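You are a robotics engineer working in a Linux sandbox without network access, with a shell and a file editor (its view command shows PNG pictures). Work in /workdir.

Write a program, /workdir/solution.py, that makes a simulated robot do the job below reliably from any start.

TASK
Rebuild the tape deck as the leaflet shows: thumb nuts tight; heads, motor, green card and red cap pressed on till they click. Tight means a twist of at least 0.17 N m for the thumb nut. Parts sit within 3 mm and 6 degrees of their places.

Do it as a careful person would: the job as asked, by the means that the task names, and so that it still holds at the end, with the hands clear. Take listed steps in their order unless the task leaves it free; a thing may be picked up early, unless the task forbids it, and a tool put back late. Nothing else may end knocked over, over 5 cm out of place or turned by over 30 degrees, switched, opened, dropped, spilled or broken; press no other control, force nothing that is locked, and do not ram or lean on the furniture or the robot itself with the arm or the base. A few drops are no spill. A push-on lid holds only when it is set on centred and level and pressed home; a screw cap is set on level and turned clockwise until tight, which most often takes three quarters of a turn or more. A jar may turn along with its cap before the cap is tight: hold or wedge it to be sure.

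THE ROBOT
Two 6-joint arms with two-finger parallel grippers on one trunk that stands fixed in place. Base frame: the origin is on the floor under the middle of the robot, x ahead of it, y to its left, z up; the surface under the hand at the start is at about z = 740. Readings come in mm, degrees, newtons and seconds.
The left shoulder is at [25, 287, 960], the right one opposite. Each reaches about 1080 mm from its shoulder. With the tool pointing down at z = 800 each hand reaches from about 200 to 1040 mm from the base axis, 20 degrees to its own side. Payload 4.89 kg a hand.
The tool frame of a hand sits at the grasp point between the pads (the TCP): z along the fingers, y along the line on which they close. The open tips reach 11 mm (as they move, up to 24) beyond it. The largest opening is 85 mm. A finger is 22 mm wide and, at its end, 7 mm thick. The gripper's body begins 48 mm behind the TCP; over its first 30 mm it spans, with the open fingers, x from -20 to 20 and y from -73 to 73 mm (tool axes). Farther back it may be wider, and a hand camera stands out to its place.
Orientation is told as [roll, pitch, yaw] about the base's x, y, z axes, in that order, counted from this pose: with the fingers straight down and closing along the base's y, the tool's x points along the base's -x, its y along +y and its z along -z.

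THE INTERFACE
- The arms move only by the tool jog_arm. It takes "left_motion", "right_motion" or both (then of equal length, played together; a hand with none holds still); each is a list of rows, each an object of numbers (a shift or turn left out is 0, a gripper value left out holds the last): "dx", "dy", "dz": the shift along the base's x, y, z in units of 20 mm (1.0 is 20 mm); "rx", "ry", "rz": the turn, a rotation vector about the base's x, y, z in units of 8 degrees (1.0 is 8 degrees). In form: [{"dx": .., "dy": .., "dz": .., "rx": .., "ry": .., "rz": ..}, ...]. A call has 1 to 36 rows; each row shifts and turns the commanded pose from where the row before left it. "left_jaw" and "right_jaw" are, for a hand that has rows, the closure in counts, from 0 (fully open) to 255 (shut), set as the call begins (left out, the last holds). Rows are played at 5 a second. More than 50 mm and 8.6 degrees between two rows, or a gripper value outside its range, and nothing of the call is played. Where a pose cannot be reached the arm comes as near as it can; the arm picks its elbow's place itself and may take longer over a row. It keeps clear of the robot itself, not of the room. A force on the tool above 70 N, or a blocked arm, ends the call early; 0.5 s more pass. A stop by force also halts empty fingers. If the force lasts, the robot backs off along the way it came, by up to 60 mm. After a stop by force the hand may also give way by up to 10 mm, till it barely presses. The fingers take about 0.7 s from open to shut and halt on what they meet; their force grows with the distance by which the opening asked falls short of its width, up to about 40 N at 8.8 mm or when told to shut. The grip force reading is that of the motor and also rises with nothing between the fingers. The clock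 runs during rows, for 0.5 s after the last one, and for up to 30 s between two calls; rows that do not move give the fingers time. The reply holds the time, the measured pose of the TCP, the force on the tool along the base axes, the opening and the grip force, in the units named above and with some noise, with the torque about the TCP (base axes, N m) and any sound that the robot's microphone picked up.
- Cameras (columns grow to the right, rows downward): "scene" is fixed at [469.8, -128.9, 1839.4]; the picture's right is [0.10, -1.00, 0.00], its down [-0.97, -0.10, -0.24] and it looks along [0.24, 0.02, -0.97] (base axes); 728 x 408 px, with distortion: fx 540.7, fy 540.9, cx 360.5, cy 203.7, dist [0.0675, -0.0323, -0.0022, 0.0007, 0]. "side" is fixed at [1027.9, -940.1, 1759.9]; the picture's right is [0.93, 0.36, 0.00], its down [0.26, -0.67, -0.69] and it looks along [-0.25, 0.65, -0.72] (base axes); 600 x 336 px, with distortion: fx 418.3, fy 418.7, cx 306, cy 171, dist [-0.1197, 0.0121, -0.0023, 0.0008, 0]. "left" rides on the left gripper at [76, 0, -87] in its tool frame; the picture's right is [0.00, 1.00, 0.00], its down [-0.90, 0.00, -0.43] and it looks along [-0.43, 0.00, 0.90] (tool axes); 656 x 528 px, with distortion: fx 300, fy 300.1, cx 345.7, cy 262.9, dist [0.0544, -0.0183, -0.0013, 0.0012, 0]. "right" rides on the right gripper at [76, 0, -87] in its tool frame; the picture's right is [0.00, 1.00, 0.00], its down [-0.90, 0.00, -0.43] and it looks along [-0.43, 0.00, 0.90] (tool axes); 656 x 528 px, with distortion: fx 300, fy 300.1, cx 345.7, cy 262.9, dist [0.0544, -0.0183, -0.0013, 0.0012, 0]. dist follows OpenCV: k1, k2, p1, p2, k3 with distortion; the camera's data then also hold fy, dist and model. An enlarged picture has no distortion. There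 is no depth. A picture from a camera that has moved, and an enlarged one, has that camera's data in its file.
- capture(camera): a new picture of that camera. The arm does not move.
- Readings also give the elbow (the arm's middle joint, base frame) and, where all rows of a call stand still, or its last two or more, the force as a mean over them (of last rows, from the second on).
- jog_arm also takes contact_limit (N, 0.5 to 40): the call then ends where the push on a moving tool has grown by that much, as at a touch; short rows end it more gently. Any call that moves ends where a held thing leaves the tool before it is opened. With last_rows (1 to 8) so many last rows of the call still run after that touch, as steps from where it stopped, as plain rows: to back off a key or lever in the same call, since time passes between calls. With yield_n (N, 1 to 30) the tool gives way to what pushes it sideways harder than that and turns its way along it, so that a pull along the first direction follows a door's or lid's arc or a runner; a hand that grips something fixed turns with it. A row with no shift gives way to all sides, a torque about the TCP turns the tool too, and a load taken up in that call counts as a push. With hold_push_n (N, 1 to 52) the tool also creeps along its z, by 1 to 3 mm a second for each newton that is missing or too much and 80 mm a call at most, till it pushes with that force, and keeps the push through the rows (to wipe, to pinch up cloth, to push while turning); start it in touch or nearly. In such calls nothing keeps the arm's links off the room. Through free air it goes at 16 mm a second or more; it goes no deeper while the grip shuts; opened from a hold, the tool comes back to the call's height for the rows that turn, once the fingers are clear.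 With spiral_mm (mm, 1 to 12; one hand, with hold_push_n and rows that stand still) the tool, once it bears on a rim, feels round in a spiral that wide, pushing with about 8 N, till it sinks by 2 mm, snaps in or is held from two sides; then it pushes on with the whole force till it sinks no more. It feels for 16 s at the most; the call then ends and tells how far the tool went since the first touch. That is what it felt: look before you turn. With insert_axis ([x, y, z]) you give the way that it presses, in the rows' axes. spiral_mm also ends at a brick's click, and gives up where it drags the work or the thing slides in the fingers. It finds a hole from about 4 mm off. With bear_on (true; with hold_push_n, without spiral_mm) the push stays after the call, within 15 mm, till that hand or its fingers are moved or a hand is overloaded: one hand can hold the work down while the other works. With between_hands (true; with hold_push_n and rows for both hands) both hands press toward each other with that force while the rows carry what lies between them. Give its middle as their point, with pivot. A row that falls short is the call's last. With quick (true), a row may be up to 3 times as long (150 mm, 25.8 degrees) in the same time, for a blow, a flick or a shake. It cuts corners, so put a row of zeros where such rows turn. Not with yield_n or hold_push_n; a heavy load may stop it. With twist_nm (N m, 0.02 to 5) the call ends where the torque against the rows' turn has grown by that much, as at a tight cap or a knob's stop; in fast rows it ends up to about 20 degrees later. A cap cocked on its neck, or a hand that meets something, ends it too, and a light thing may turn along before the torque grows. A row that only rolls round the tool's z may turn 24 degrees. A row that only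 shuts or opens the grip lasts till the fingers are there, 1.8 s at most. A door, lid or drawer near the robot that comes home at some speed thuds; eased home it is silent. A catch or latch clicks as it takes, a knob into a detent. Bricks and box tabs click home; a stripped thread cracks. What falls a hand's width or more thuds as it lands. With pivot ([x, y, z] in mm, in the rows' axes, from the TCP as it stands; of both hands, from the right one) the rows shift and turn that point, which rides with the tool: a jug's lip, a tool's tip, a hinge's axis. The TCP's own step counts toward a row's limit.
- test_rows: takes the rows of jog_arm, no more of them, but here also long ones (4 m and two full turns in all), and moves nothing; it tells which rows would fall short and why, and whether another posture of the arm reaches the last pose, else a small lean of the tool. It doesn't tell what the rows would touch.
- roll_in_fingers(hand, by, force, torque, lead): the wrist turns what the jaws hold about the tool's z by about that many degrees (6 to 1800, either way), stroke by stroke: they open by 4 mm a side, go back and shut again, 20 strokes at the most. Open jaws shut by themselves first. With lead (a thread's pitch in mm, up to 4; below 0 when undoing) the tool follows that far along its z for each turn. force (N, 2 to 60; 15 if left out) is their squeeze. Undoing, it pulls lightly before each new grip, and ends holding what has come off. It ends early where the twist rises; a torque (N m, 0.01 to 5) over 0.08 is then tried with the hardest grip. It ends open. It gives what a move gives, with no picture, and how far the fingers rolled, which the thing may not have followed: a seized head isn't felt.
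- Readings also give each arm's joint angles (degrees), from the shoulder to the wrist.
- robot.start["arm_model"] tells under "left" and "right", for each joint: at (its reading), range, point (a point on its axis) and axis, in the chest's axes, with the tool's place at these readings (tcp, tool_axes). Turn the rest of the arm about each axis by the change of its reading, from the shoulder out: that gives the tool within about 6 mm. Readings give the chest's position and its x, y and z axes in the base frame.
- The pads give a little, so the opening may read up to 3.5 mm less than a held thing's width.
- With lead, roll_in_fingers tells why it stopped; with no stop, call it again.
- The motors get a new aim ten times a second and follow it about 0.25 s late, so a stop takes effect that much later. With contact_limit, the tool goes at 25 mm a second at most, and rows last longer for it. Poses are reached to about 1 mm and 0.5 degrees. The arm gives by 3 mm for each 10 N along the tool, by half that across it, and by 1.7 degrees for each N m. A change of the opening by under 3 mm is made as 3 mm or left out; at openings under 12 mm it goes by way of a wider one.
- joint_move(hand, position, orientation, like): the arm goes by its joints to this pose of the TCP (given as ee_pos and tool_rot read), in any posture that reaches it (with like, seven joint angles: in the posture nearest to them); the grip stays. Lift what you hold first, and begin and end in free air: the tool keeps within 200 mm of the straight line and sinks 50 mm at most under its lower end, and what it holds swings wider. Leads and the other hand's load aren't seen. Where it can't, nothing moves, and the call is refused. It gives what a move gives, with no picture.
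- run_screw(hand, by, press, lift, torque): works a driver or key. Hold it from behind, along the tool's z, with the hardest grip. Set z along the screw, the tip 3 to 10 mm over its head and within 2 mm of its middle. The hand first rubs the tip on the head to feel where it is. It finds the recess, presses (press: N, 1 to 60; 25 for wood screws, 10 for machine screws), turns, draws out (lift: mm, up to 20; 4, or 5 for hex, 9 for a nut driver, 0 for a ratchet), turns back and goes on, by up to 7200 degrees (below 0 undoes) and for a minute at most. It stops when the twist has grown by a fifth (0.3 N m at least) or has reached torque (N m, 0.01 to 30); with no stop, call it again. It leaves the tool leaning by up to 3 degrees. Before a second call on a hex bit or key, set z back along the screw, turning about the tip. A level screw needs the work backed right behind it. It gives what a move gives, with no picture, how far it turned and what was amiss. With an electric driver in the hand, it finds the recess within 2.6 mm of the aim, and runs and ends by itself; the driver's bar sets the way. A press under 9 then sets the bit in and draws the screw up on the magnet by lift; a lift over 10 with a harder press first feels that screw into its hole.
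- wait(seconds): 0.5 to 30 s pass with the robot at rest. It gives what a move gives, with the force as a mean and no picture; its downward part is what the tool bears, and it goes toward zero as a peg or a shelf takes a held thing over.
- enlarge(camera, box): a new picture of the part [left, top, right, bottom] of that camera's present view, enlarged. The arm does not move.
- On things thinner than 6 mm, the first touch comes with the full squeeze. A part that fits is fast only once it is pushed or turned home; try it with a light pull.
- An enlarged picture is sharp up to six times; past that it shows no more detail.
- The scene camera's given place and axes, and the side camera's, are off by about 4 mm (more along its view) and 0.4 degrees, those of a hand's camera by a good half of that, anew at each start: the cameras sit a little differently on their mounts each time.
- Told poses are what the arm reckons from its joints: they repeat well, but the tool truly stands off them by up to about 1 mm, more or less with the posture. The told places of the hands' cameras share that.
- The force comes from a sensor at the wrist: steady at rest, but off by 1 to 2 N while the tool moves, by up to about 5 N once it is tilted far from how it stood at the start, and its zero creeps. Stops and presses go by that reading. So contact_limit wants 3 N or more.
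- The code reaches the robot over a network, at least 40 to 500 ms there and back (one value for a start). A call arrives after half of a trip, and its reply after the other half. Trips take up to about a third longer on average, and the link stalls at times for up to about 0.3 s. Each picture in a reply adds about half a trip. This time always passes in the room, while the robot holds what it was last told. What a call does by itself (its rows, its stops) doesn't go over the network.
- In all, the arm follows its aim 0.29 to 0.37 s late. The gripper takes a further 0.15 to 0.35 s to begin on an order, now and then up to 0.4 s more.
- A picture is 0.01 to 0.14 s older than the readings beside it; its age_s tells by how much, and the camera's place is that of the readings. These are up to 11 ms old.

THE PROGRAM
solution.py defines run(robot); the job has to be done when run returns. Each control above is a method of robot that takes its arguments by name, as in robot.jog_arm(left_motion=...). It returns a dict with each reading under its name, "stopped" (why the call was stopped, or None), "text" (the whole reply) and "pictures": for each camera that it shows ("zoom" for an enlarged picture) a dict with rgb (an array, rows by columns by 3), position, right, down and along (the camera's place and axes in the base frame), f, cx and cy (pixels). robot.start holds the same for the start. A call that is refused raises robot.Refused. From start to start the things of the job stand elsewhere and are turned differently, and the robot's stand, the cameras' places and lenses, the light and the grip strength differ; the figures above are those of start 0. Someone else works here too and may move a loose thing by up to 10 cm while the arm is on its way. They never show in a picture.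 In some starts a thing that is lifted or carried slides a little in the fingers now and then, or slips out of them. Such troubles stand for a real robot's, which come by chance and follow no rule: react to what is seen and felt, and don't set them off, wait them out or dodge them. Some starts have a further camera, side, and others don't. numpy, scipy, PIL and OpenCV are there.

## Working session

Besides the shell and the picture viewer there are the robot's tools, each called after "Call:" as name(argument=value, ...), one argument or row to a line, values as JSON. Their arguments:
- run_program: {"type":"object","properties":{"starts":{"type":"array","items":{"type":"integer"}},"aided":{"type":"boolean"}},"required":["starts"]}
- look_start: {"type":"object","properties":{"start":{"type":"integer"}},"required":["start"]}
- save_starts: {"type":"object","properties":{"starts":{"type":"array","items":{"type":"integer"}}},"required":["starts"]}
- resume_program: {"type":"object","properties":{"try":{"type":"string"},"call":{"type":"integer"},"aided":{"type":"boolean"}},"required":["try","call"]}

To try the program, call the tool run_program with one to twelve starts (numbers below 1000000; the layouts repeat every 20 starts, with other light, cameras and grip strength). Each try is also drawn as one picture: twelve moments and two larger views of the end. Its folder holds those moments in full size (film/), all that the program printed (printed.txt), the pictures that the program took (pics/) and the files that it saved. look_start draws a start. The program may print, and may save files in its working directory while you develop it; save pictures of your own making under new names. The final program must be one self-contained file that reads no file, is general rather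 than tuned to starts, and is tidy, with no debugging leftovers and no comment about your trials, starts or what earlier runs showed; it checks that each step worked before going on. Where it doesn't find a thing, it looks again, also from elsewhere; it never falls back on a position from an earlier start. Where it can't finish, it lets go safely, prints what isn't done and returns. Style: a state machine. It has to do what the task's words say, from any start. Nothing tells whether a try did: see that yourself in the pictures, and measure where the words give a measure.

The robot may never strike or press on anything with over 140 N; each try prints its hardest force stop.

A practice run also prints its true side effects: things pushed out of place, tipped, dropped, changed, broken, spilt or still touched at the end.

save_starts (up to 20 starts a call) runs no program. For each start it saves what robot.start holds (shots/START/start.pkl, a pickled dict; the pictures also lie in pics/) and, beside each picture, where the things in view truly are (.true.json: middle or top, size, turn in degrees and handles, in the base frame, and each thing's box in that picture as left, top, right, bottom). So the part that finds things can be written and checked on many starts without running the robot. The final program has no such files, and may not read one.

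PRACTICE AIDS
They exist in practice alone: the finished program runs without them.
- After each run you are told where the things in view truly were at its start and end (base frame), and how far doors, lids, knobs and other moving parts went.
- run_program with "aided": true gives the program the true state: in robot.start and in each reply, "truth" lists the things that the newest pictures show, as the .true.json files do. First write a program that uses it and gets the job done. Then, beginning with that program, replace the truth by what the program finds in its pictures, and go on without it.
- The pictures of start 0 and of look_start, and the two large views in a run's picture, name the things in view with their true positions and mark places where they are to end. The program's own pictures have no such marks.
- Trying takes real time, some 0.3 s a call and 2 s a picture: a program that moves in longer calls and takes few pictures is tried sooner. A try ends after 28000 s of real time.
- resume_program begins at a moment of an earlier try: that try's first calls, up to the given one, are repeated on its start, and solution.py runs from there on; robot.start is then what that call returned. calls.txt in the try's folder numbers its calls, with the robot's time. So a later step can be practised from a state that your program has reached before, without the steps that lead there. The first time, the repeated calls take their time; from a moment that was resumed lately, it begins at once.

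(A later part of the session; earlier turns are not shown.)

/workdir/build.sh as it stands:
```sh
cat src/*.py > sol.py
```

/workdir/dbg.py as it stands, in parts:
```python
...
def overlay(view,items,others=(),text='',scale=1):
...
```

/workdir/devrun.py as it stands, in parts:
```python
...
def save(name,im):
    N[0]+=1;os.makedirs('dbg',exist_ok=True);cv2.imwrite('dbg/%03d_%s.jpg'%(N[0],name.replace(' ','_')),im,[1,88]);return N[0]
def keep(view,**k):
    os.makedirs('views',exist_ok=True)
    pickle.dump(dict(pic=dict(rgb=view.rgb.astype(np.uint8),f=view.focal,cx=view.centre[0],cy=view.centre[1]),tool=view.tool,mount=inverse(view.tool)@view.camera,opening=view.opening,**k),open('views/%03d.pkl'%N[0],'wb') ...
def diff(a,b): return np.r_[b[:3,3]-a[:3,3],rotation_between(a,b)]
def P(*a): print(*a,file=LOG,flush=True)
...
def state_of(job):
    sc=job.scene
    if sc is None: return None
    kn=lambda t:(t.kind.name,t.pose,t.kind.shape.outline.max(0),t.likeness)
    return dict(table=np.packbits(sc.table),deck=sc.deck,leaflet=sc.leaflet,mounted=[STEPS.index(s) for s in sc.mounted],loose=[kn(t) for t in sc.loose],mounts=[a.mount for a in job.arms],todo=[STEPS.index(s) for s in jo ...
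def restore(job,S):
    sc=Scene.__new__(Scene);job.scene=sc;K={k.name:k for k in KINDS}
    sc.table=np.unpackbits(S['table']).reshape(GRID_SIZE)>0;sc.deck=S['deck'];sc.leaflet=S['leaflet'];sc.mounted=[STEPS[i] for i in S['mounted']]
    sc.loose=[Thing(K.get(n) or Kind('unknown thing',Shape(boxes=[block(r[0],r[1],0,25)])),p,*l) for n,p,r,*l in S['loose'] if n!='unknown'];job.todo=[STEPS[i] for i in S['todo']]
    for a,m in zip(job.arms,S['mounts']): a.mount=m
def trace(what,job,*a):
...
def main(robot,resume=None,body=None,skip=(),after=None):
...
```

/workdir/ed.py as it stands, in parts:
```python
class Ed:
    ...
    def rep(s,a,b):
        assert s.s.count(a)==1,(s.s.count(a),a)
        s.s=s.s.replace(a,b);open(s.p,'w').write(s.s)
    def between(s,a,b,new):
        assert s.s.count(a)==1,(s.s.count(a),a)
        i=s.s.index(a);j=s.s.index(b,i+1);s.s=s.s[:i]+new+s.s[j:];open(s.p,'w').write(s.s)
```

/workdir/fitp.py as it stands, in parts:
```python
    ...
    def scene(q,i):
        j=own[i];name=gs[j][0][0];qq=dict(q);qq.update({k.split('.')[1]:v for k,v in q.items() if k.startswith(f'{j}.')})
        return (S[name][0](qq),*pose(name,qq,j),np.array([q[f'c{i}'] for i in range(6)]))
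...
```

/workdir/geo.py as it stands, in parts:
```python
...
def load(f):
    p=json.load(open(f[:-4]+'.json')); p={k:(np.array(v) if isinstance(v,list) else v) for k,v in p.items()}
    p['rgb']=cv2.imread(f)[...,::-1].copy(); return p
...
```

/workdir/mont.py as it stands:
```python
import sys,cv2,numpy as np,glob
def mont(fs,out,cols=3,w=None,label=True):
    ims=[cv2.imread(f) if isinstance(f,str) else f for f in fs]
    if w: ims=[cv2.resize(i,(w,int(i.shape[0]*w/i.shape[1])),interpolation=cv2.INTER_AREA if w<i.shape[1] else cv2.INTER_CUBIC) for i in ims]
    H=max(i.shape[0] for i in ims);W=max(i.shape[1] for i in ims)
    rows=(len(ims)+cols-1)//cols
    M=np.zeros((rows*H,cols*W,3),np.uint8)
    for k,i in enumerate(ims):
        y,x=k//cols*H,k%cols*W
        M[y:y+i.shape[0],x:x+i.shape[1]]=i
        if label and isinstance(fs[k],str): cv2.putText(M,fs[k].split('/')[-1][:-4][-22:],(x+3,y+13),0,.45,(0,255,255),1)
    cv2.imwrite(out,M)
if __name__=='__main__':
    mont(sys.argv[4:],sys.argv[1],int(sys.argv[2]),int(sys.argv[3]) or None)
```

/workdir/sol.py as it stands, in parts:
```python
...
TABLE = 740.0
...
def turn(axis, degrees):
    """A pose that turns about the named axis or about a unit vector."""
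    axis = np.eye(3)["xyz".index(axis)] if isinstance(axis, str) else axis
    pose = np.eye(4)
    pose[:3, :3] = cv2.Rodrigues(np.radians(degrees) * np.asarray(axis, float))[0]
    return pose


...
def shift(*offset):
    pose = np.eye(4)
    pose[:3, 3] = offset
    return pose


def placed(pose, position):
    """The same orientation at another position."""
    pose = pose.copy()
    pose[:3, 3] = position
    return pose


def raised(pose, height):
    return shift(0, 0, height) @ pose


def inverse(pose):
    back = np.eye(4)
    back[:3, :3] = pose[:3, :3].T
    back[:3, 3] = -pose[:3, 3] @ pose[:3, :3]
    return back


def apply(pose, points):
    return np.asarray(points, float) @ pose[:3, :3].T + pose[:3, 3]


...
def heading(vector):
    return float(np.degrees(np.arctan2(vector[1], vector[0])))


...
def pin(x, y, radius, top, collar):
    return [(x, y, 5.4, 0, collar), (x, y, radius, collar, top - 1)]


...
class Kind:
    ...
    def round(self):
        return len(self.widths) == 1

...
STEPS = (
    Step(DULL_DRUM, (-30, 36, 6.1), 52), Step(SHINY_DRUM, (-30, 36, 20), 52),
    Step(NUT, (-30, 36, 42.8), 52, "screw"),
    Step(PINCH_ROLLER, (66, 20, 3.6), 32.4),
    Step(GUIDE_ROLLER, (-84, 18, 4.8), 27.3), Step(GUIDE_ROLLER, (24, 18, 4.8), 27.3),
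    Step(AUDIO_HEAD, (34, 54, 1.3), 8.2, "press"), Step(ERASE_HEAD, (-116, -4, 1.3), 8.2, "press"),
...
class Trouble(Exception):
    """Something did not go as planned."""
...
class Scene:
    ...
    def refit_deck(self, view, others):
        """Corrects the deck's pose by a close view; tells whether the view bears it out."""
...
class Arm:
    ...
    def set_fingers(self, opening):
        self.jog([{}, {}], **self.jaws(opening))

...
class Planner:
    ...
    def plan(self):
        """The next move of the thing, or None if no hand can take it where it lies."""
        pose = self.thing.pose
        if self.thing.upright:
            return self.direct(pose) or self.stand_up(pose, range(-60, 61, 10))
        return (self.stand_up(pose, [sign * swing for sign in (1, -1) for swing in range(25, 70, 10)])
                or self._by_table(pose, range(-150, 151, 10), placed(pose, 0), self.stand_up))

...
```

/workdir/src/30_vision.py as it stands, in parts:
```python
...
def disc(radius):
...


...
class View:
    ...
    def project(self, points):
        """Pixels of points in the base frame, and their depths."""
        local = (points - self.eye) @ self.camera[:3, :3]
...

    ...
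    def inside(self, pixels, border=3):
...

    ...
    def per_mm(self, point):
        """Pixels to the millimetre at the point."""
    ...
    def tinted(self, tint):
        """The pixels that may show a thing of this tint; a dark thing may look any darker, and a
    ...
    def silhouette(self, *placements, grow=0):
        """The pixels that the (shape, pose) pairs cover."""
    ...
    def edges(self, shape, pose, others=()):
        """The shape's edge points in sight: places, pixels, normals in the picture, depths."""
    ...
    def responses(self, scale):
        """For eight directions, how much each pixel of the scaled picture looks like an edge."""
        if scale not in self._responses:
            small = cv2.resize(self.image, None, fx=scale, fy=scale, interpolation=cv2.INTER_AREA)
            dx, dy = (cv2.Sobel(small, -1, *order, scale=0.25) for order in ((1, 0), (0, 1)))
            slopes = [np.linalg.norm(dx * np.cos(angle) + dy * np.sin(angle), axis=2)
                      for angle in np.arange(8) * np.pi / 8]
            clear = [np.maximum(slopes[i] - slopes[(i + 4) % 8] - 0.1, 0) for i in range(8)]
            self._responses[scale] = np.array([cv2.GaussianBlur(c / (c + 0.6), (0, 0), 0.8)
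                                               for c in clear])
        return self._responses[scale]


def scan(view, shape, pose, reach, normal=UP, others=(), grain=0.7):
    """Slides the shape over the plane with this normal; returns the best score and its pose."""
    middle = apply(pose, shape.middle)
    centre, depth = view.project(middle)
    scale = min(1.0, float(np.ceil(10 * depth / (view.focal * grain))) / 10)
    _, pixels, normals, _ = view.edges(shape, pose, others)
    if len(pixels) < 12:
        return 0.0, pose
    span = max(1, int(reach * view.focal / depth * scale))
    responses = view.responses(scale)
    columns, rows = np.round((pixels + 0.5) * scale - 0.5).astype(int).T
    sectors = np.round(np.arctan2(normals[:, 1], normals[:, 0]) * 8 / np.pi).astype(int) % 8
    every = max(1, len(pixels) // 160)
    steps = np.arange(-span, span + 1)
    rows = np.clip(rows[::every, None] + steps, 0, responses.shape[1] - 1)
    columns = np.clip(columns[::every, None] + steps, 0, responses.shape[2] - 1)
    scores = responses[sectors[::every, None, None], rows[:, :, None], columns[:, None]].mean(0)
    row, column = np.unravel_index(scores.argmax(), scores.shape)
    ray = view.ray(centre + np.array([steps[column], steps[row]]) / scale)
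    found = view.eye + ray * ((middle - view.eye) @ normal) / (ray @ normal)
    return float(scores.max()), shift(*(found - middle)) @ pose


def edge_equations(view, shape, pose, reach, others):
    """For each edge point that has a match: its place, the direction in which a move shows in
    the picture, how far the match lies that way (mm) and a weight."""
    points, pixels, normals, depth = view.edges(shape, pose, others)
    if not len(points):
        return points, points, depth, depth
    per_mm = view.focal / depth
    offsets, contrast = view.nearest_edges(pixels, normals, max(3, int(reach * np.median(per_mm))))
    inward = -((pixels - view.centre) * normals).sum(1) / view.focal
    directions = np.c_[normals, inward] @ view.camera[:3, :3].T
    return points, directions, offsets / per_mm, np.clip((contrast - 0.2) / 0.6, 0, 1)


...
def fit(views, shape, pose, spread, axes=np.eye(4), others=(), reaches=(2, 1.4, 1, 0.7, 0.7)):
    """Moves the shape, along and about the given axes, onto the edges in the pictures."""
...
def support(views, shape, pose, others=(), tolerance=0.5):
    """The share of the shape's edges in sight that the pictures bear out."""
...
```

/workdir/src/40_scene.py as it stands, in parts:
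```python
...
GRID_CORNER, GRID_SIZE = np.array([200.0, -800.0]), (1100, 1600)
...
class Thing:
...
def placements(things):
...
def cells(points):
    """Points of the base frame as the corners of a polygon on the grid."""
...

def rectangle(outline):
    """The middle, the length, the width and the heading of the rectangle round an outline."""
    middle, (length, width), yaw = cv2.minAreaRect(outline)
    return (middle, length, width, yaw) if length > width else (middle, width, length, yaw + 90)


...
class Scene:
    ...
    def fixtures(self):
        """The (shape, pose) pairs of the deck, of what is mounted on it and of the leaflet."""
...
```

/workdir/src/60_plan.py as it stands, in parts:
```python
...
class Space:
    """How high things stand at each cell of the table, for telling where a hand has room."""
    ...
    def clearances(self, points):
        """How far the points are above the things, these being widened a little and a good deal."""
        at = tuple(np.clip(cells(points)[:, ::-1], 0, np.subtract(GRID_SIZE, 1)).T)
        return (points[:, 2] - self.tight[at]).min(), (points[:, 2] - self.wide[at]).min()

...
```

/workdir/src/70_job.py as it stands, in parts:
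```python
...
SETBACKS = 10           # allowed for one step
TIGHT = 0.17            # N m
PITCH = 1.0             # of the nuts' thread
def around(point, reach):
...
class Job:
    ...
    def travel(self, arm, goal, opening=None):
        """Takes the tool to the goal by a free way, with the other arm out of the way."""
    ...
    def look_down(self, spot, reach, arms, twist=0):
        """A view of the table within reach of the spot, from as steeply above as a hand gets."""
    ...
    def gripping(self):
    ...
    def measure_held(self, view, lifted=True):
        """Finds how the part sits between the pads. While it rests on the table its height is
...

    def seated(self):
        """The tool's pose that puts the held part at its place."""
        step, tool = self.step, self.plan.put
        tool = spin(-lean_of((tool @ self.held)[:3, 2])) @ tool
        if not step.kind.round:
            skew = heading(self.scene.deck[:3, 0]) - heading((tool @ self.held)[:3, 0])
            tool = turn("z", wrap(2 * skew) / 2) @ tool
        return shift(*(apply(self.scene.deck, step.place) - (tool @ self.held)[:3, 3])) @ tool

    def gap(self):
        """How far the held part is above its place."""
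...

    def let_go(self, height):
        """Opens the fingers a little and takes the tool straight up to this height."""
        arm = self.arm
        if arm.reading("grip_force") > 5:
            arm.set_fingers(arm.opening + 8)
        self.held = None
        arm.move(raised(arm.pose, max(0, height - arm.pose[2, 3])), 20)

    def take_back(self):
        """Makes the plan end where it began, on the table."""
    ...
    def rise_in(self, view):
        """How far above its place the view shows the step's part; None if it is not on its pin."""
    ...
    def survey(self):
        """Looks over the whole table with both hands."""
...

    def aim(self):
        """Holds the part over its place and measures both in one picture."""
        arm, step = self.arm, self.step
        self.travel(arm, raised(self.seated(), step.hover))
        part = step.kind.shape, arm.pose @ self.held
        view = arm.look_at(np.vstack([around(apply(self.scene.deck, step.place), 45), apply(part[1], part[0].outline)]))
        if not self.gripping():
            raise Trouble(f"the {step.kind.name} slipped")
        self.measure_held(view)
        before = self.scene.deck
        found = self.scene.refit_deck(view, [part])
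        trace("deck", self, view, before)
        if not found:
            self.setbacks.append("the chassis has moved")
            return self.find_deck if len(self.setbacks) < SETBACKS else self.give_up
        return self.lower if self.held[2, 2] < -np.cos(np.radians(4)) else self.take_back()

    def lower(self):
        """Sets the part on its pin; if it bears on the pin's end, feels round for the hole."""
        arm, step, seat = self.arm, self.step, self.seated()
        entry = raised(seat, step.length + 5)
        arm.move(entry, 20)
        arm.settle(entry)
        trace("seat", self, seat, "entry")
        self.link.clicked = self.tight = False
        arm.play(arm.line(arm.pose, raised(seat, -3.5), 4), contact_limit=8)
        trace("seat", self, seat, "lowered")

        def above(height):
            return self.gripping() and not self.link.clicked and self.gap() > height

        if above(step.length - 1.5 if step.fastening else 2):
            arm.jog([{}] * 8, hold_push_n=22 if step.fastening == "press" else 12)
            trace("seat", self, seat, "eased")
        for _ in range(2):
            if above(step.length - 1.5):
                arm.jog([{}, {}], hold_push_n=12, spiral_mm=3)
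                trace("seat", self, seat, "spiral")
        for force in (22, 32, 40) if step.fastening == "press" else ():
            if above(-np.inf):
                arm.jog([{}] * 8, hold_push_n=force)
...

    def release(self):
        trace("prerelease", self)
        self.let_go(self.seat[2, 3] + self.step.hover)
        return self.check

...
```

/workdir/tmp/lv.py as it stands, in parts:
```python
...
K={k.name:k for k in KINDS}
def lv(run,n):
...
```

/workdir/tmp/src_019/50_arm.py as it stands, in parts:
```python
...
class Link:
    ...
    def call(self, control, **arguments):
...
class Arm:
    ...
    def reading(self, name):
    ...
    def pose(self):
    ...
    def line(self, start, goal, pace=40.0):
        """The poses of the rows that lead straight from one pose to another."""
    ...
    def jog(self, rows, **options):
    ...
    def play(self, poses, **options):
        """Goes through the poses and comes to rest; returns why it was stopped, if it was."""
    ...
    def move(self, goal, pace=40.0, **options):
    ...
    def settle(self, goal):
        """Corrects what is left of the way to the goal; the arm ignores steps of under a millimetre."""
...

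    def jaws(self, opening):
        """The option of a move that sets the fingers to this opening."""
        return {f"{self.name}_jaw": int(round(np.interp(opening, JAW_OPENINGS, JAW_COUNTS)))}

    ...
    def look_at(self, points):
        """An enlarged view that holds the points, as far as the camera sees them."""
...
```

```bash
cd /workdir && cp -r src tmp/src_020 && cat ed.py && python3 - <<'EOF'
from ed import Ed
e=Ed('src/50_arm.py')
e.rep('''    def jaws(self, opening):''','''    def press(self, force, wiggle=0.0):
        """Pushes along the tool, going twice round a circle of this radius. Under a push the arm
        gives outwards; that, and any force from the side, is made up for."""
        felt, inward = np.array(self.reading("wrist_force")), heading(self.base - self.pose[:3, 3])
        centre = 0.15 * felt[:2] + 0.045 * (force - felt[2]) * turn("z", inward)[:2, 0]
        circle = [centre + wiggle * turn("z", inward + angle)[:2, 0] for angle in range(0, 720, 60) if wiggle]
        steps = np.diff([0 * centre, *circle, centre], axis=0) / 20
        rows = [{"dx": float(dx), "dy": float(dy)} for dx, dy in steps]
        self.jog([{}] * 3 + rows + [{}] * max(2, 6 - len(rows)), hold_push_n=force)

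    def jaws(self, opening):''')
e=Ed('src/70_job.py')
e.rep('''    def seated(self):''','''    def sight(self):
        """Measures the held part and the deck under it in one picture; tells whether the deck
        is about where it was."""
        arm, step = self.arm, self.step
        part = step.kind.shape, arm.pose @ self.held
        view = arm.look_at(np.vstack([around(apply(self.scene.deck, step.place), 45), apply(part[1], part[0].outline)]))
        if not self.gripping():
            raise Trouble(f"the {step.kind.name} slipped")
        self.measure_held(view)
        before = self.scene.deck
        found = self.scene.refit_deck(view, [part])
        trace("deck", self, view, before)
        return found

    def seated(self):''')
e.between('''    def aim(self):''','''    def release(self):''','''    def aim(self):
        """Brings the part over its place, and then just over its pin, measuring each time."""
        arm, step = self.arm, self.step
        self.travel(arm, raised(self.seated(), step.hover))
        if not self.sight():
            self.setbacks.append("the chassis has moved")
            return self.find_deck if len(self.setbacks) < SETBACKS else self.give_up
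        if self.held_straight():
            arm.move(raised(self.seated(), step.length + 9), 20)
            self.sight()
        return self.lower if self.held_straight() else self.take_back()

    def lower(self):
        """Sets the part on its pin. Where it sticks it is wiggled, and where it bears on the pin's
        end the hand feels round for the hole."""
        arm, step, seat = self.arm, self.step, self.seated()
        entry = raised(seat, step.length + 5)
        arm.move(entry, 20)
        arm.settle(entry)
        trace("seat", self, seat, "entry")
        self.link.clicked = self.tight = False
        arm.play(arm.line(arm.pose, raised(seat, -3.5), 4), contact_limit=8)
        trace("seat", self, seat, "lowered")
        entered = step.length - 1.5 if step.fastening else 2.5
        for last in (False, True):
            for force in (12, 22) if step.fastening == "press" else (8,):
                if self.above(entered):
                    arm.press(force, 1.5)
                    trace("seat", self, seat, "wiggled")
            if self.above(step.length - 1.5) and not last:
                arm.jog([{}, {}], hold_push_n=12, spiral_mm=3)
                trace("seat", self, seat, "spiral")
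                arm.move(placed(seat @ self.held, (arm.pose @ self.held)[:3, 3]) @ inverse(self.held))
                trace("seat", self, seat, "straightened")
        if not self.link.clicked and not self.above(-2.7):
            raise Trouble(f"the {step.kind.name} has missed its pin")
        if self.above(entered + 0.5):
            raise Trouble(f"the {step.kind.name} does not go on")
        if step.fastening == "press":
            return self.press
        self.seat = arm.pose
        return self.screw if step.fastening else self.release

    def press(self):
        """Presses the held part ever harder till it clicks. One that does not is let go only if
        it is seen to be on its pin."""
        arm, step, seat = self.arm, self.step, self.seated()
        for force in (22, 32, 40):
            if self.above(-np.inf):
                arm.press(force)
                trace("seat", self, seat, "pushed")
        if not self.link.clicked:
            rise = self.rise_in(arm.look_at(around(apply(self.scene.deck, step.place), 45)))
            if rise is None or rise > step.length - 1:
                raise Trouble(f"the {step.kind.name} does not go on")
        self.seat = arm.pose
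        return self.release

    def screw(self):
        """Starts the nut on its thread, runs it down till the twist rises, and nips it up."""
        arm, seat = self.arm, self.seated()
        arm.jog([{}] * 3 + [{"rz": -2.0}] * 5 + [{}], hold_push_n=6)
        trace("seat", self, seat, "started")
        twists = [1.45 * TIGHT, 1.45 * TIGHT, 1.2 * TIGHT, 1.2 * TIGHT]
        while twists and self.gap() > -4 and not self.tight:
            reply = self.link.call("roll_in_fingers", hand=arm.name, by=1800, torque=1.15 * TIGHT, lead=PITCH)
            trace("seat", self, seat, "rolled")
            if arm.opening < self.plan.width / 2:
                raise Trouble("the thumb nut has come off")
            if reply["stopped"]:
                arm.jog([{"rz": 1.0}] * 3 + [{}])
                arm.jog([{}], **arm.jaws(0))
                nipped = arm.jog([{"rz": -0.25}] * 12, twist_nm=twists.pop(0))["stopped"]
                trace("seat", self, seat, "nipped")
                self.tight = bool(nipped) or (not twists and "torque asked" in reply["stopped"])
        self.seat = arm.pose
        return self.release

''')
e.rep('''    def let_go(self, height):''','''    def above(self, height):
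        """Whether the part is still held, has not clicked, and is so far above its place."""
        return self.gripping() and not self.link.clicked and self.gap() > height

    def held_straight(self):
        return self.held[2, 2] < -np.cos(np.radians(4))

    def let_go(self, height):''')
EOF
sh build.sh; grep -n "def \(aim\|lower\|press\|screw\|release\)" src/70_job.py; grep -h -A6 "== screw" runs/020_start4[578]/log.txt | grep -E "rolled|nipped" | sed -e 's/off \[\(.*\)\] open.*M \[/\1 M [/' | cut -c1-210 | head -24
```

```text
class Ed:
    def __init__(s,p): s.p='/workdir/'+p;s.s=open(s.p).read()
    def rep(s,a,b):
        assert s.s.count(a)==1,(s.s.count(a),a)
        s.s=s.s.replace(a,b);open(s.p,'w').write(s.s)
    def between(s,a,b,new):
        assert s.s.count(a)==1,(s.s.count(a),a)
        i=s.s.index(a);j=s.s.index(b,i+1);s.s=s.s[:i]+new+s.s[j:];open(s.p,'w').write(s.s)
295:    def aim(self):
307:    def lower(self):
338:    def press(self):
353:    def screw(self):
373:    def release(self):
   rolled   -0.26    0.31    3.27    0.      0.32 -159.74 M [0.05, 0.01, -0.02] stop=None ['fingers rolled: 1060.0', 'strokes: 7']
   rolled   -0.46    0.61    2.97    0.38   -0.44 -159.54 M [0.01, 0.02, 0.0] stop=None ['fingers rolled: 900.0', 'strokes: 6']
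   rolled   0.04   0.71   3.17  -0.92  -0.57 -12.64 M [0.01, -0.07, 0.0] stop=the twist at the wrist rose to the torque asked for ['fingers rolled: 205.0', 'strokes: 4']
   nipped  0.04  0.71  3.17 -0.57 -0.5   2.86 M [-0.07, -0.06, -0.16] stop=stopped in row 5 (right hand): the torque grew by the amount asked; the commanded pose is now the measured one []
   rolled   -0.98    0.18    3.98    0.77    1.22 -150.28 M [0.07, 0.08, -0.01] stop=None ['fingers rolled: 1050.0', 'strokes: 7']
   rolled   -0.88    0.18    2.08    1.98    0.02 -150.18 M [0.07, -0.02, -0.01] stop=None ['fingers rolled: 900.0', 'strokes: 6']
   rolled  -0.58   0.28   1.58  -0.02  -1.11 -15.58 M [0.11, 0.05, -0.01] stop=the twist at the wrist rose to the torque asked for ['fingers rolled: 205.0', 'strokes: 4']
   nipped  -0.48   0.28   1.58  -0.24  -1.28 -15.39 M [0.08, 0.03, 0.16] stop=None []
   rolled -1.08  0.38  1.58 -0.36 -1.36 27.7  M [0.09, -0.02, -0.04] stop=the twist at the wrist rose to the torque asked for ['fingers rolled: 136.0', 'strokes: 4']
   nipped -0.88  0.58  1.58 -0.26 -1.39 36.3  M [-0.04, -0.04, -0.16] stop=stopped in row 9 (right hand): the torque grew by the amount asked; the commanded pose is now the measured one []
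   rolled    0.15   -0.08    3.58    0.23   -0.2  -150.51 M [0.02, 0.01, -0.03] stop=None ['fingers rolled: 1050.0', 'strokes: 7']
   rolled    0.45    0.32    1.68   -0.79   -0.92 -150.51 M [0.03, -0.02, -0.04] stop=None ['fingers rolled: 900.0', 'strokes: 6']
   rolled   0.65   0.12   0.58  -0.46  -0.28 -15.41 M [0.01, -0.08, -0.02] stop=the twist at the wrist rose to the torque asked for ['fingers rolled: 205.0', 'strokes: 4']
   nipped  0.55  0.22  0.48 -0.3  -0.41  7.29 M [0.05, 0.02, -0.21] stop=stopped in row 3 (left hand): the torque grew by the amount asked; the commanded pose is now the measured one []
   rolled    0.55    0.29    3.     -0.09    0.67 -149.69 M [0.09, 0.04, 0.02] stop=None ['fingers rolled: 1050.0', 'strokes: 7']
   rolled    0.35    0.29   -0.5     1.06    0.28 -149.79 M [0.17, 0.15, 0.0] stop=None ['fingers rolled: 900.0', 'strokes: 6']
   rolled   0.05   0.19  -1.     0.44   0.27 -18.59 M [0.13, 0.19, 0.01] stop=the twist at the wrist rose to the torque asked for ['fingers rolled: 201.0', 'strokes: 4']
   nipped  0.05  0.19 -0.9   0.3   0.28 -1.79 M [0.24, 0.24, -0.18] stop=stopped in row 5 (right hand): the torque grew by the amount asked; the commanded pose is now the measured one []
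   rolled    0.2     0.5     2.37   -0.53    0.82 -150.37 M [-0.11, -0.13, 0.01] stop=None ['fingers rolled: 1050.0', 'strokes: 7']
   rolled    0.2     0.9    -0.03   -0.27    0.01 -150.77 M [-0.17, -0.14, 0.01] stop=None ['fingers rolled: 900.0', 'strokes: 6']
   rolled   0.2    0.9   -0.53  -0.3   -0.2  -14.07 M [-0.12, -0.23, 0.0] stop=the twist at the wrist rose to the torque asked for ['fingers rolled: 206.0', 'strokes: 4']
   nipped  0.3   0.8  -0.43 -0.26 -0.25  6.53 M [-0.02, -0.23, -0.21] stop=stopped in row 3 (left hand): the torque grew by the amount asked; the commanded pose is now the measured one []
   rolled   -0.65    0.23    2.8    -0.11    1.23 -150.7  M [-0.09, -0.22, 0.01] stop=None ['fingers rolled: 1050.0', 'strokes: 7']
   rolled   -1.35    0.53   -0.      0.41    0.13 -150.6  M [-0.15, -0.18, -0.01] stop=None ['fingers rolled: 900.0', 'strokes: 6']
```

```bash
cd /workdir && python3 - <<'EOF'
from ed import Ed
e=Ed('src/70_job.py')
e.between('''        twists = [1.45 * TIGHT''','''    def release(self):''','''        self.seat = arm.pose
        twists = [1.45 * TIGHT, 1.45 * TIGHT, 1.2 * TIGHT, 1.2 * TIGHT]
        while twists and self.gap() > -4:
            reply = self.link.call("roll_in_fingers", hand=arm.name, by=1800, torque=1.15 * TIGHT, lead=PITCH)
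            trace("seat", self, seat, "rolled")
            if arm.opening < self.plan.width / 2:
                break
            if reply["stopped"]:
                self.tight |= "torque asked" in reply["stopped"]
                arm.jog([{"rz": 1.0}] * 3 + [{}])
                arm.jog([{}], **arm.jaws(0))
                stopped = arm.jog([{"rz": -0.25}] * 12, twist_nm=twists.pop(0))["stopped"]
                trace("seat", self, seat, "nipped")
                if stopped:
                    self.tight = True
                    break
        self.seat = arm.pose
        return self.release

''')
EOF
sh build.sh
cat > tmp/exp_drop.py <<'EOF'
import devrun,dbg,os
from devrun import *
def collect(idx,seed):
  def body(job):
    rng=np.random.default_rng(seed);job.survey()
    for i in idx:
        job.todo=[STEPS[i]];job.setbacks=[];job.moves=0
        try:
            st=job.choose
            while st.__name__!='aim':
                trace('state',job,st);st=st()
            arm=job.arm;spot=apply(job.scene.deck,(rng.uniform(-130,130),rng.uniform(-90,90),85))
            tool=arm.pose;tool=shift(*(spot-(tool@job.held)[:3,3]))@tool
            job.travel(arm,tool);arm.set_fingers(arm.opening+10);job.held=None;arm.jog([{}]*5)
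            P('dropped',STEPS[i].kind.name,spot)
            for tw in (0,110,-110):
                v=job.look_down(spot,130,job.arms,tw);n=save('wide',v.rgb[...,::-1])
                keep(v,what='wide',kind=STEPS[i].kind.name,spot=spot,state=state_of(job),truth=job.link.readings.get('truth'))
        except Trouble as t: P('TROUBLE',t);job.held=None
  return body
EOF
cat > solution.py <<'EOF'
import sys; sys.path[:0]=['/workdir','/workdir/tmp']
import devrun,exp_drop
def run(robot): devrun.main(robot,resume=('020_start51',205),body=exp_drop.collect([6,8,10,11,14,17,9,15],1))
EOF
```

```text
(no output)
```

Call:
resume_program(
  try="020_start51",
  call=205,
  aided=true,
)

```text
start 51: the program ran to its end; ended at 1095 s after 188 calls; force stops 0; side effects: none; picture: runs/026_start51/film.png
truly, at the start (base frame, mm): deck chassis middle [780.0, 4.0, 779.0], turned -90.0 degrees; dull drum half middle [883.0, 411.0, 752.0], turned -180.0 degrees; shiny drum half middle [999.0, -402.0, 751.0], turned -129.0 degrees; large cam gear middle [1008.0, 303.0, 749.0], turned 58.0 degrees; reel table middle [763.0, -292.0, 751.0], turned -62.0 degrees; reel table middle [584.0, 291.0, 751.0], turned -77.0 degrees; idler gear middle [801.0, -223.0, 748.0], turned 2.0 degrees; small gear middle [675.0, 432.0, 748.0], turned -31.0 degrees; guide roller middle [659.0, -388.0, 750.0], turned 157.0 degrees; guide roller middle [566.0, 13.0, 750.0], turned 148.0 degrees; pinch roller middle [678.0, -301.0, 751.0], turned 141.0 degrees; bridge bar middle [558.0, -173.0, 744.0], turned -91.0 degrees; roller cap middle [529.0, 283.0, 745.0], turned -17.0 degrees; loading motor middle [704.0, -176.0, 752.0], turned 59.0 degrees; erase head middle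 [668.0, 250.0, 747.0], turned 23.0 degrees; audio head middle [697.0, -388.0, 748.0], turned -165.0 degrees
truly, at the end (base frame, mm): deck chassis middle [778.0, 3.0, 779.0], turned -90.0 degrees; dull drum half middle [815.0, 33.0, 782.0], turned -75.0 degrees; shiny drum half middle [815.0, 33.0, 795.0], turned -115.0 degrees; large cam gear middle [770.0, 53.0, 806.0], turned 88.0 degrees; reel table middle [763.0, -292.0, 751.0], turned -62.0 degrees; reel table middle [745.0, -78.0, 776.0], turned -56.0 degrees; idler gear middle [801.0, -223.0, 748.0], turned 2.0 degrees; small gear middle [689.0, -7.0, 772.0], turned -32.0 degrees; guide roller middle [796.0, -21.0, 779.0], turned -128.0 degrees; guide roller middle [797.0, 87.0, 779.0], turned -109.0 degrees; pinch roller middle [798.0, -63.0, 779.0], turned 143.0 degrees; bridge bar middle [558.0, -173.0, 744.0], turned -91.0 degrees; roller cap middle [519.0, 344.0, 745.0], turned 47.0 degrees; loading motor middle [765.0, 52.0, 781.0], turned -31.0 degrees; erase head middle [668.0, 250.0, 747.0], turned 23.0 degrees; audio head middle [908.0, -37.0, 748.0], turned -95.0 degrees
```

```bash
cd /workdir && d=$(ls -d runs/* | tail -1); grep -E "dropped|TROUBLE|Error|END" $d/log.txt | cut -c1-150; ls $d/dbg/*wide* | awk 'NR%3==1' | xargs python3 mont.py tmp/o.png 3 560
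```

```text
dropped audio head [859.72  -0.92 849.04]
TROUBLE the right arm has no free way
dropped motor [765.15  51.64 849.05]
dropped black reel table [761.8  -82.47 849.04]
dropped small gear [693.54  -9.75 849.05]
dropped thumb nut [785.13 -63.32 849.04]
dropped green card [830.84  46.59 849.05]
dropped large cam gear [770.59  53.85 849.05]
END real=282 wall=19:16:23 mem=155
```

View /workdir/tmp/o.png

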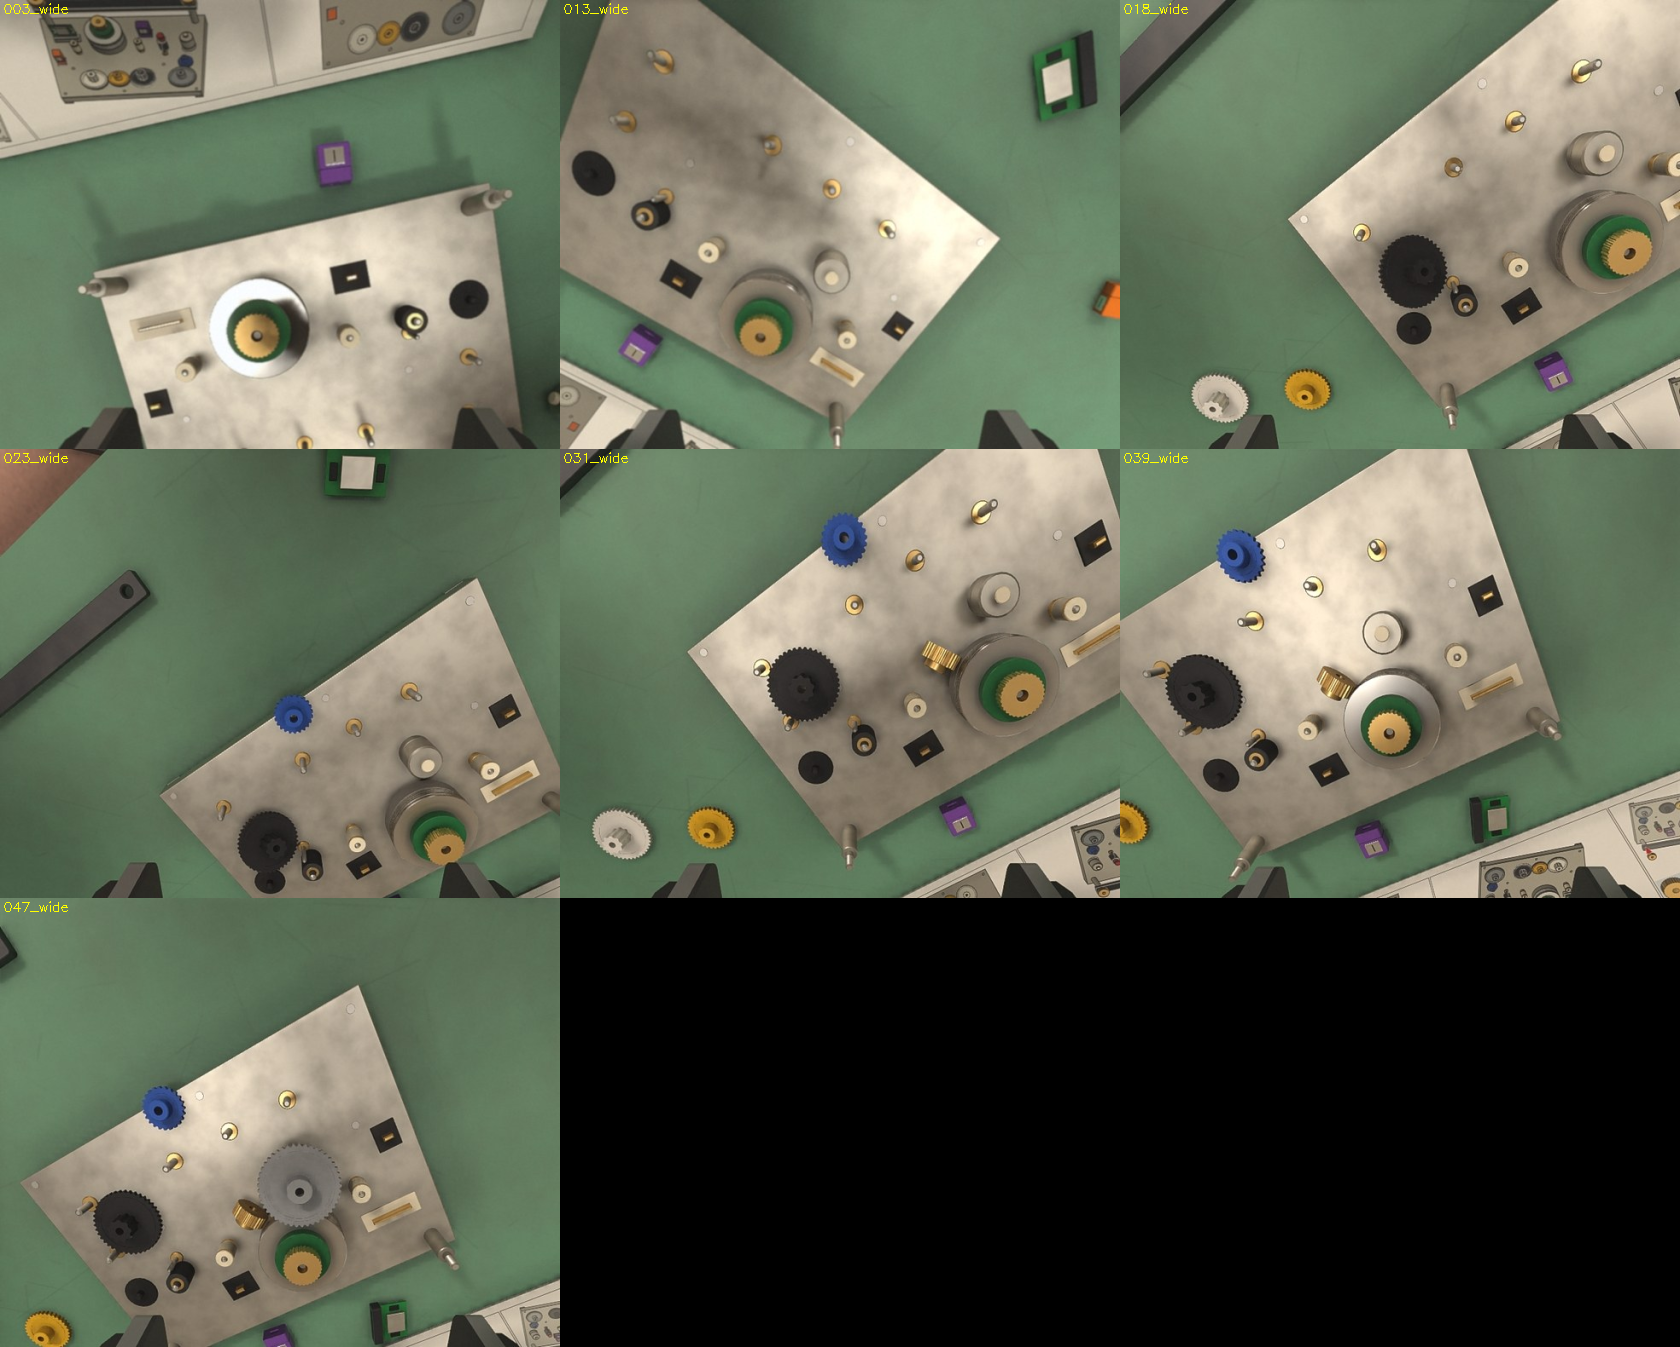

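```bash
cd /workdir && cat tmp/lv.py; sed -n 1,40p dbg.py; cat tmp/t_scene.py | head -30; python3 - <<'EOF'
import pickle,glob
for f in sorted(glob.glob('runs/026_start51/views/*.pkl')):
    D=pickle.load(open(f,'rb'))
    if D['what']=='wide': print(f[-7:],D['kind'],D['pic']['rgb'].shape,round(D['pic']['f']),D['tool'][:3,3].round(), D['truth'] and len(D['truth']))
EOF
```

```text
import sys,pickle;sys.path.insert(0,'/workdir')
import numpy as np,cv2,sol,dbg
from sol import *
np.set_printoptions(precision=2,suppress=True,linewidth=200)
K={k.name:k for k in KINDS}
def lv(run,n):
    d=pickle.load(open('/workdir/runs/%s/views/%03d.pkl'%(run,n),'rb'))
    v=View(d['pic'],d['tool'],d['mount'],d['opening']);v.opening=d['opening'];return v,d
def diff(a,b): return np.r_[b[:3,3]-a[:3,3],rotation_between(a,b)]
import numpy as np,cv2
import sol
def overlay(view,items,others=(),text='',scale=1):
    im=np.ascontiguousarray(view.rgb[...,::-1].astype(np.uint8))
    if scale!=1: im=cv2.resize(im,None,fx=scale,fy=scale,interpolation=cv2.INTER_CUBIC)
    for k,(shape,pose) in enumerate(items):
        _,px,_,_=view.edges(shape,pose,others)
        for p in px: cv2.circle(im,tuple((((p+.5)*scale-.5)*16).astype(int)),10,[(0,0,255),(255,255,0),(255,0,255)][k%3],-1,cv2.LINE_AA,4)
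    cv2.putText(im,text,(4,18),0,.6,(0,255,255),1,cv2.LINE_AA)
    return im
"""regression on saved single scene views"""
import sys,glob;sys.path.insert(0,'/workdir/tmp')
from lv import *
import devrun
class J: arms=[]
n=bad=0;low=[]
for run in sys.argv[1:]:
  seen=0
  for f in sorted(glob.glob('/workdir/runs/%s/views/*.pkl'%run)):
    d=pickle.load(open(f,'rb'))
    if d.get('what')!='scene': continue
    seen+=1
    if seen>32: break
    v,d=lv(run,int(f[-7:-4]));j=J();devrun.restore(j,d['state']);sc=j.scene
    cand=[t for t in sc.loose if t.kind is j.todo[0].kind and v.inside(v.project(t.middle)[0])]
    if not cand: continue
    t=min(cand,key=lambda t:np.linalg.norm(v.project(t.middle)[0]-v.size/2));sc.loose.remove(t);sc.loose=[q for q in sc.loose if q.kind in KINDS]
    sc.notice([v],t.middle,30);new=[q for q in sc.loose if distance(q.middle,t.middle)<30];n+=1
    m=[q for q in new if q.kind is t.kind and distance(q.middle,t.middle)<1.5 and abs(q.pose[:3,2]@t.pose[:3,2])>.99 and (q.pose[:3,2]@t.pose[:3,2]>0 or t.kind in(GUIDE_ROLLER,PINCH_ROLLER))]
    if not m or any(q.kind not in KINDS for q in new): bad+=1;print(run,f[-7:-4],t.kind.name,round(t.likeness,2),[(q.kind.name,round(q.likeness,2),round(distance(q.middle,t.middle),1)) for q in new])
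    else: low.append((round(m[0].likeness,2),t.kind.name,run,f[-7:-4]))
print(n,bad,sorted(low)[:6])
003.pkl audio head (527, 656, 3) 513 [801.  13. 962.] 16
004.pkl audio head (527, 656, 3) 453 [816.  39. 962.] 16
005.pkl audio head (527, 656, 3) 543 [867. -60. 962.] 16
013.pkl motor (527, 656, 3) 489 [766.  52. 970.] 16
014.pkl motor (527, 656, 3) 485 [766.  51. 970.] 16
015.pkl motor (527, 656, 3) 509 [766.  51. 970.] 16
018.pkl black reel table (527, 656, 3) 487 [762. -83. 970.] 16
019.pkl black reel table (527, 656, 3) 503 [763. -83. 970.] 16
020.pkl black reel table (527, 656, 3) 484 [763. -83. 970.] 16
023.pkl small gear (527, 656, 3) 485 [694. -10. 970.] 16
024.pkl small gear (527, 656, 3) 511 [694. -10. 970.] 16
025.pkl small gear (527, 656, 3) 485 [694. -10. 970.] 16
031.pkl thumb nut (527, 656, 3) 486 [786. -63. 970.] 16
032.pkl thumb nut (527, 656, 3) 512 [784. -63. 970.] 16
033.pkl thumb nut (527, 656, 3) 485 [785. -63. 970.] 16
039.pkl green card (527, 656, 3) 490 [831.  46. 970.] 16
040.pkl green card (527, 656, 3) 568 [831.  47. 970.] 16
041.pkl green card (527, 656, 3) 483 [831.  46. 970.] 16
047.pkl large cam gear (527, 656, 3) 489 [770.  54. 970.] 16
048.pkl large cam gear (527, 656, 3) 558 [770.  54. 970.] 16
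049.pkl large cam gear (527, 656, 3) 483 [771.  54. 970.] 16
```

```bash
cd /workdir && cat build.sh && python3 - <<'EOF'
from ed import Ed
e=Ed('src/30_vision.py')
e.between('''def scan(view, shape''','''def edge_equations(''','')
e.rep('''            self._responses[scale] = np.array([cv2.GaussianBlur(c / (c + 0.6), (0, 0), 0.8)
                                               for c in clear])
        return self._responses[scale]

''','''            self._responses[scale] = np.array([cv2.GaussianBlur(c / (c + 0.6), (0, 0), 0.8)
                                               for c in clear])
        return self._responses[scale]

    def resemblance(self, shape, pose, middles):
        """How well the picture's edges suit the shape when it is shifted to each of these middles."""
        middle = apply(pose, shape.middle)
        _, pixels, normals, _ = self.edges(shape, pose)
        if len(pixels) < 12:
            return np.zeros(len(middles))
        scale = min(1.0, round(14 / shape.radius / self.per_mm(middle), 1) + 0.1)
        responses, every = self.responses(scale), len(pixels) // 100 + 1
        shifts = np.round((self.project(middles)[0] - self.project(middle)[0]) * scale).astype(int)
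        low, high = shifts.min(0), shifts.max(0)
        columns, rows = (np.clip(np.round((pixels[::every, axis, None] + 0.5) * scale - 0.5).astype(int)
                                 + np.arange(low[axis], high[axis] + 1), 0, responses.shape[2 - axis] - 1)
                         for axis in (0, 1))
        sectors = np.round(np.arctan2(normals[::every, 1], normals[::every, 0]) * 8 / np.pi).astype(int) % 8
        scores = responses[sectors[:, None, None], rows[:, :, None], columns[:, None]].mean(0)
        return scores[shifts[:, 1] - low[1], shifts[:, 0] - low[0]]

    def colouring(self, kind, middles):
        """How well the colours round each of these points suit such a part, from 0 to 1."""
        pixels = self.project(middles)[0]
        width = int(kind.shape.radius * self.per_mm(middles.mean(0)))
        share = cv2.blur(np.float32(self.tinted(kind.colour[:3])), (width, width)) / kind.colour[3]
        columns, rows = np.clip(pixels, 0, self.size - 1).astype(int).T
        return np.minimum(share[rows, columns], 1) * self.inside(pixels)

''')
open('src/65_hunt.py','w').write('''

# ---------------------------------------------------------------- finding a part that has fallen

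def attitudes(kind):
    """Turns of which one comes near any way in which such a part may lie."""
    return [turn("z", yaw) @ turn("x", tilt) @ turn("z", roll) for tilt in range(0, 181, 18)
            for yaw in np.linspace(0, 360, max(1, round(20 * np.sin(np.radians(tilt)))), endpoint=False)
            for roll in ([0] if kind.round else range(0, 180, 20))]


def lattice(centre, reach, step, floors):
    """Points round the centre at which a part's middle may be, if things stand as high as floors."""
    points = np.mgrid[-reach:reach:step, -reach:reach:step, 4:70:2 * step].reshape(3, -1).T + (*centre[:2], TABLE)
    return points[points[:, 2] > 3 + floors[on_grid(points)]]


def evidence(views, kind, pose, others):
    """How well the pictures bear out such a part there, by its edges and by its colour."""
    scores = []
    for view in views:
        body = view.silhouette((kind.shape, pose))
        colour = min(1.0, view.tinted(kind.colour[:3])[body].mean() / kind.colour[3]) if body.any() else 0
        tolerance = max(0.5, 1.2 / view.per_mm(apply(pose, kind.shape.middle)))
        scores.append(np.sqrt(colour) * support([view], kind.shape, pose, others, tolerance))
    return float(np.mean(scores))


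def hunt(views, kind, spot, reach, others):
    """The likeliest such part within reach of the spot, however it lies and whatever it lies on."""
    shape, guesses = kind.shape, []
    floors = cv2.morphologyEx(Space(others).heights, cv2.MORPH_OPEN, disc(4))
    points = lattice(spot, reach, 3, floors)
    votes = np.mean([view.colouring(kind, points) for view in views], 0)
    while len(votes) and votes.max() > 0.4 and len(guesses) < 120:
        centre = points[votes.argmax()]
        votes[np.abs(points - centre)[:, :2].max(1) < 21] = 0
        middles = lattice(centre, 24, max(1.0, shape.radius / 16), floors)
        colour = np.sqrt(np.mean([view.colouring(kind, middles) for view in views], 0))
        middles, colour = middles[colour > 0.6], colour[colour > 0.6]
        found = []
        for attitude in attitudes(kind):
            pose = placed(attitude, centre) @ shift(*-shape.middle)
            scores = colour * np.mean([view.resemblance(shape, pose, middles) for view in views], 0)
            found.append((scores.max(), shift(*(middles[scores.argmax()] - centre)) @ pose))
        guesses += sorted(found, key=lambda guess: -guess[0])[:6]
    things = []
    for score, pose in sorted(guesses, key=lambda guess: -guess[0])[:16]:
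        pose = fit(views, shape, pose, (5, 5, 5, 15, 15, 15), others=others, reaches=(3, 2, 2, 1.4, 1, 1, 0.7))
        things.append(Thing(kind, pose, evidence(views, kind, pose, others)))
        things[-1].score = score
    hunt.things = things, len(guesses) // 6
    return max(things, key=lambda thing: thing.likeness, default=None)
''')
e=Ed('src/40_scene.py')
e.rep('''def rectangle(outline):''','''def on_grid(points):
    """The index, into a grid, of the cells under the points."""
    return tuple(np.clip(cells(points)[:, ::-1], 0, np.subtract(GRID_SIZE, 1)).T)


def rectangle(outline):''')
e=Ed('src/60_plan.py')
e.rep('''        at = tuple(np.clip(cells(points)[:, ::-1], 0, np.subtract(GRID_SIZE, 1)).T)
''','''        at = on_grid(points)
''')
EOF
sh build.sh
cat > tmp/t_hunt.py <<'EOF'
import sys,glob,time;sys.path.insert(0,'/workdir/tmp')
from lv import *
import devrun
class J: arms=[]
run=sys.argv[1];ns=[int(f[-7:-4]) for f in sorted(glob.glob('/workdir/runs/%s/views/*.pkl'%run)) if pickle.load(open(f,'rb')).get('what')=='wide']
ims=[]
for i in range(0,len(ns),3):
    if len(sys.argv)>2 and str(i//3) not in sys.argv[2:]: continue
    vd=[lv(run,n) for n in ns[i:i+3]];vs=[v for v,d in vd];d=vd[0][1];j=J();devrun.restore(j,d['state']);sc=j.scene;kind=K[d['kind']]
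    oth=sc.fixtures()+placements(sc.loose);t0=time.time()
    t=hunt(vs,kind,d['spot'],130,oth);things,nw=hunt.things
    print(kind.name,'%.0fs'%(time.time()-t0),'windows',nw)
    for q in sorted(things,key=lambda q:-q.likeness)[:16:3]: print('    ',q.middle.round(1),q.pose[:3,2],'%.2f %.2f'%(q.score,q.likeness))
    if t:
        row=[]
        for v in vs:
            im=dbg.overlay(v,[(kind.shape,t.pose)],oth,scale=3);c=v.project(t.middle)[0]*3;row.append(cv2.getRectSubPix(im,(300,300),tuple(c)))
        ims.append(np.vstack(row))
cv2.imwrite('/workdir/tmp/o.png',np.hstack(ims))
EOF
python3 tmp/t_hunt.py 026_start51
```

```text
cat src/*.py > sol.py
audio head 14s windows 2
     [914.2 -39.2 743.1] [-0.22  0.12  0.97] 0.44 0.96
     [910.  -38.8 742.5] [ 0.97 -0.08  0.22] 0.45 0.83
     [906.5 -34.6 754.4] [-0.15  0.08  0.99] 0.45 0.60
     [907.6 -36.3 758.9] [-0.25 -0.1   0.96] 0.45 0.47
motor 32s windows 20
     [753.3 118.  766.6] [-0.   -0.92 -0.39] 0.24 0.28
     [755.6 119.  775.4] [-0.81  0.23 -0.53] 0.25 0.23
     [757.6 116.8 780. ] [-0.98  0.08 -0.2 ] 0.23 0.21
     [703.6  64.5 766.7] [ 0.9  -0.01 -0.43] 0.21 0.21
     [702.2 -34.5 757.9] [0.99 0.03 0.15] 0.19 0.17
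     [731.3 -32.4 770.6] [-0.07 -0.99  0.08] 0.19 0.12
black reel table 10s windows 7
     [761.  -83.4 767.4] [-0.01 -0.35 -0.94] 0.70 0.51
     [761.  -83.4 767.4] [-0.01 -0.35 -0.94] 0.73 0.50
     [761.  -83.4 767.4] [-0.01 -0.35 -0.94] 0.67 0.50
     [760.7 -83.1 767.5] [-0.03 -0.31 -0.95] 0.68 0.50
     [761.  -83.4 767.4] [-0.01 -0.35 -0.94] 0.73 0.50
     [761.  -77.1 783.2] [-0.01  0.4   0.91] 0.67 0.47
small gear 4s windows 2
     [689.   -6.5 770.9] [-0.02 -0.03  1.  ] 0.56 0.63
     [689.   -6.5 770.8] [-0.02 -0.03  1.  ] 0.56 0.63
     [689.   -6.5 770.9] [-0.02 -0.03  1.  ] 0.53 0.62
     [690.3  -7.2 771.9] [ 0.27 -0.11  0.96] 0.53 0.49
thumb nut 8s windows 11
     [779.8   7.5 776.6] [-0.53  0.85  0.01] 0.43 0.87
     [783.8  18.7 765.8] [-0.96  0.05 -0.28] 0.23 0.43
     [777.6   6.1 771.7] [ 0.27 -0.04  0.96] 0.36 0.40
     [798.7 -62.  791.1] [ 0.06  0.24 -0.97] 0.24 0.15
     [797.9 -63.  791.8] [-0.06 -0.05 -1.  ] 0.25 0.15
     [824.3  63.7 768.7] [0.   0.02 1.  ] 0.23 0.12
green card 66s windows 9
     [934.2  60.6 744.5] [ 0.33  0.94 -0.06] 0.52 0.79
     [934.2  60.6 744.5] [ 0.33  0.94 -0.06] 0.53 0.79
     [934.2  60.6 744.5] [ 0.33  0.94 -0.06] 0.54 0.78
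     [934.2  60.6 744.5] [ 0.33  0.94 -0.06] 0.53 0.78
     [934.2  60.6 744.5] [ 0.32  0.94 -0.07] 0.50 0.78
     [934.4  60.5 745.9] [ 0.32  0.94 -0.09] 0.50 0.53
large cam gear 26s windows 20
     [770.5  53.1 793.5] [ 0.09 -0.04 -1.  ] 0.43 0.61
     [770.1  53.4 794.4] [ 0.04 -0.01 -1.  ] 0.46 0.61
     [770.   53.2 794.3] [ 0.03 -0.04 -1.  ] 0.42 0.61
     [769.3  55.4 790.2] [-0.06  0.17 -0.98] 0.43 0.52
     [766.4  50.  784.9] [-0.25 -0.29 -0.92] 0.42 0.45
     [769.7  46.5 786. ] [-0.05 -0.53 -0.84] 0.44 0.39
```

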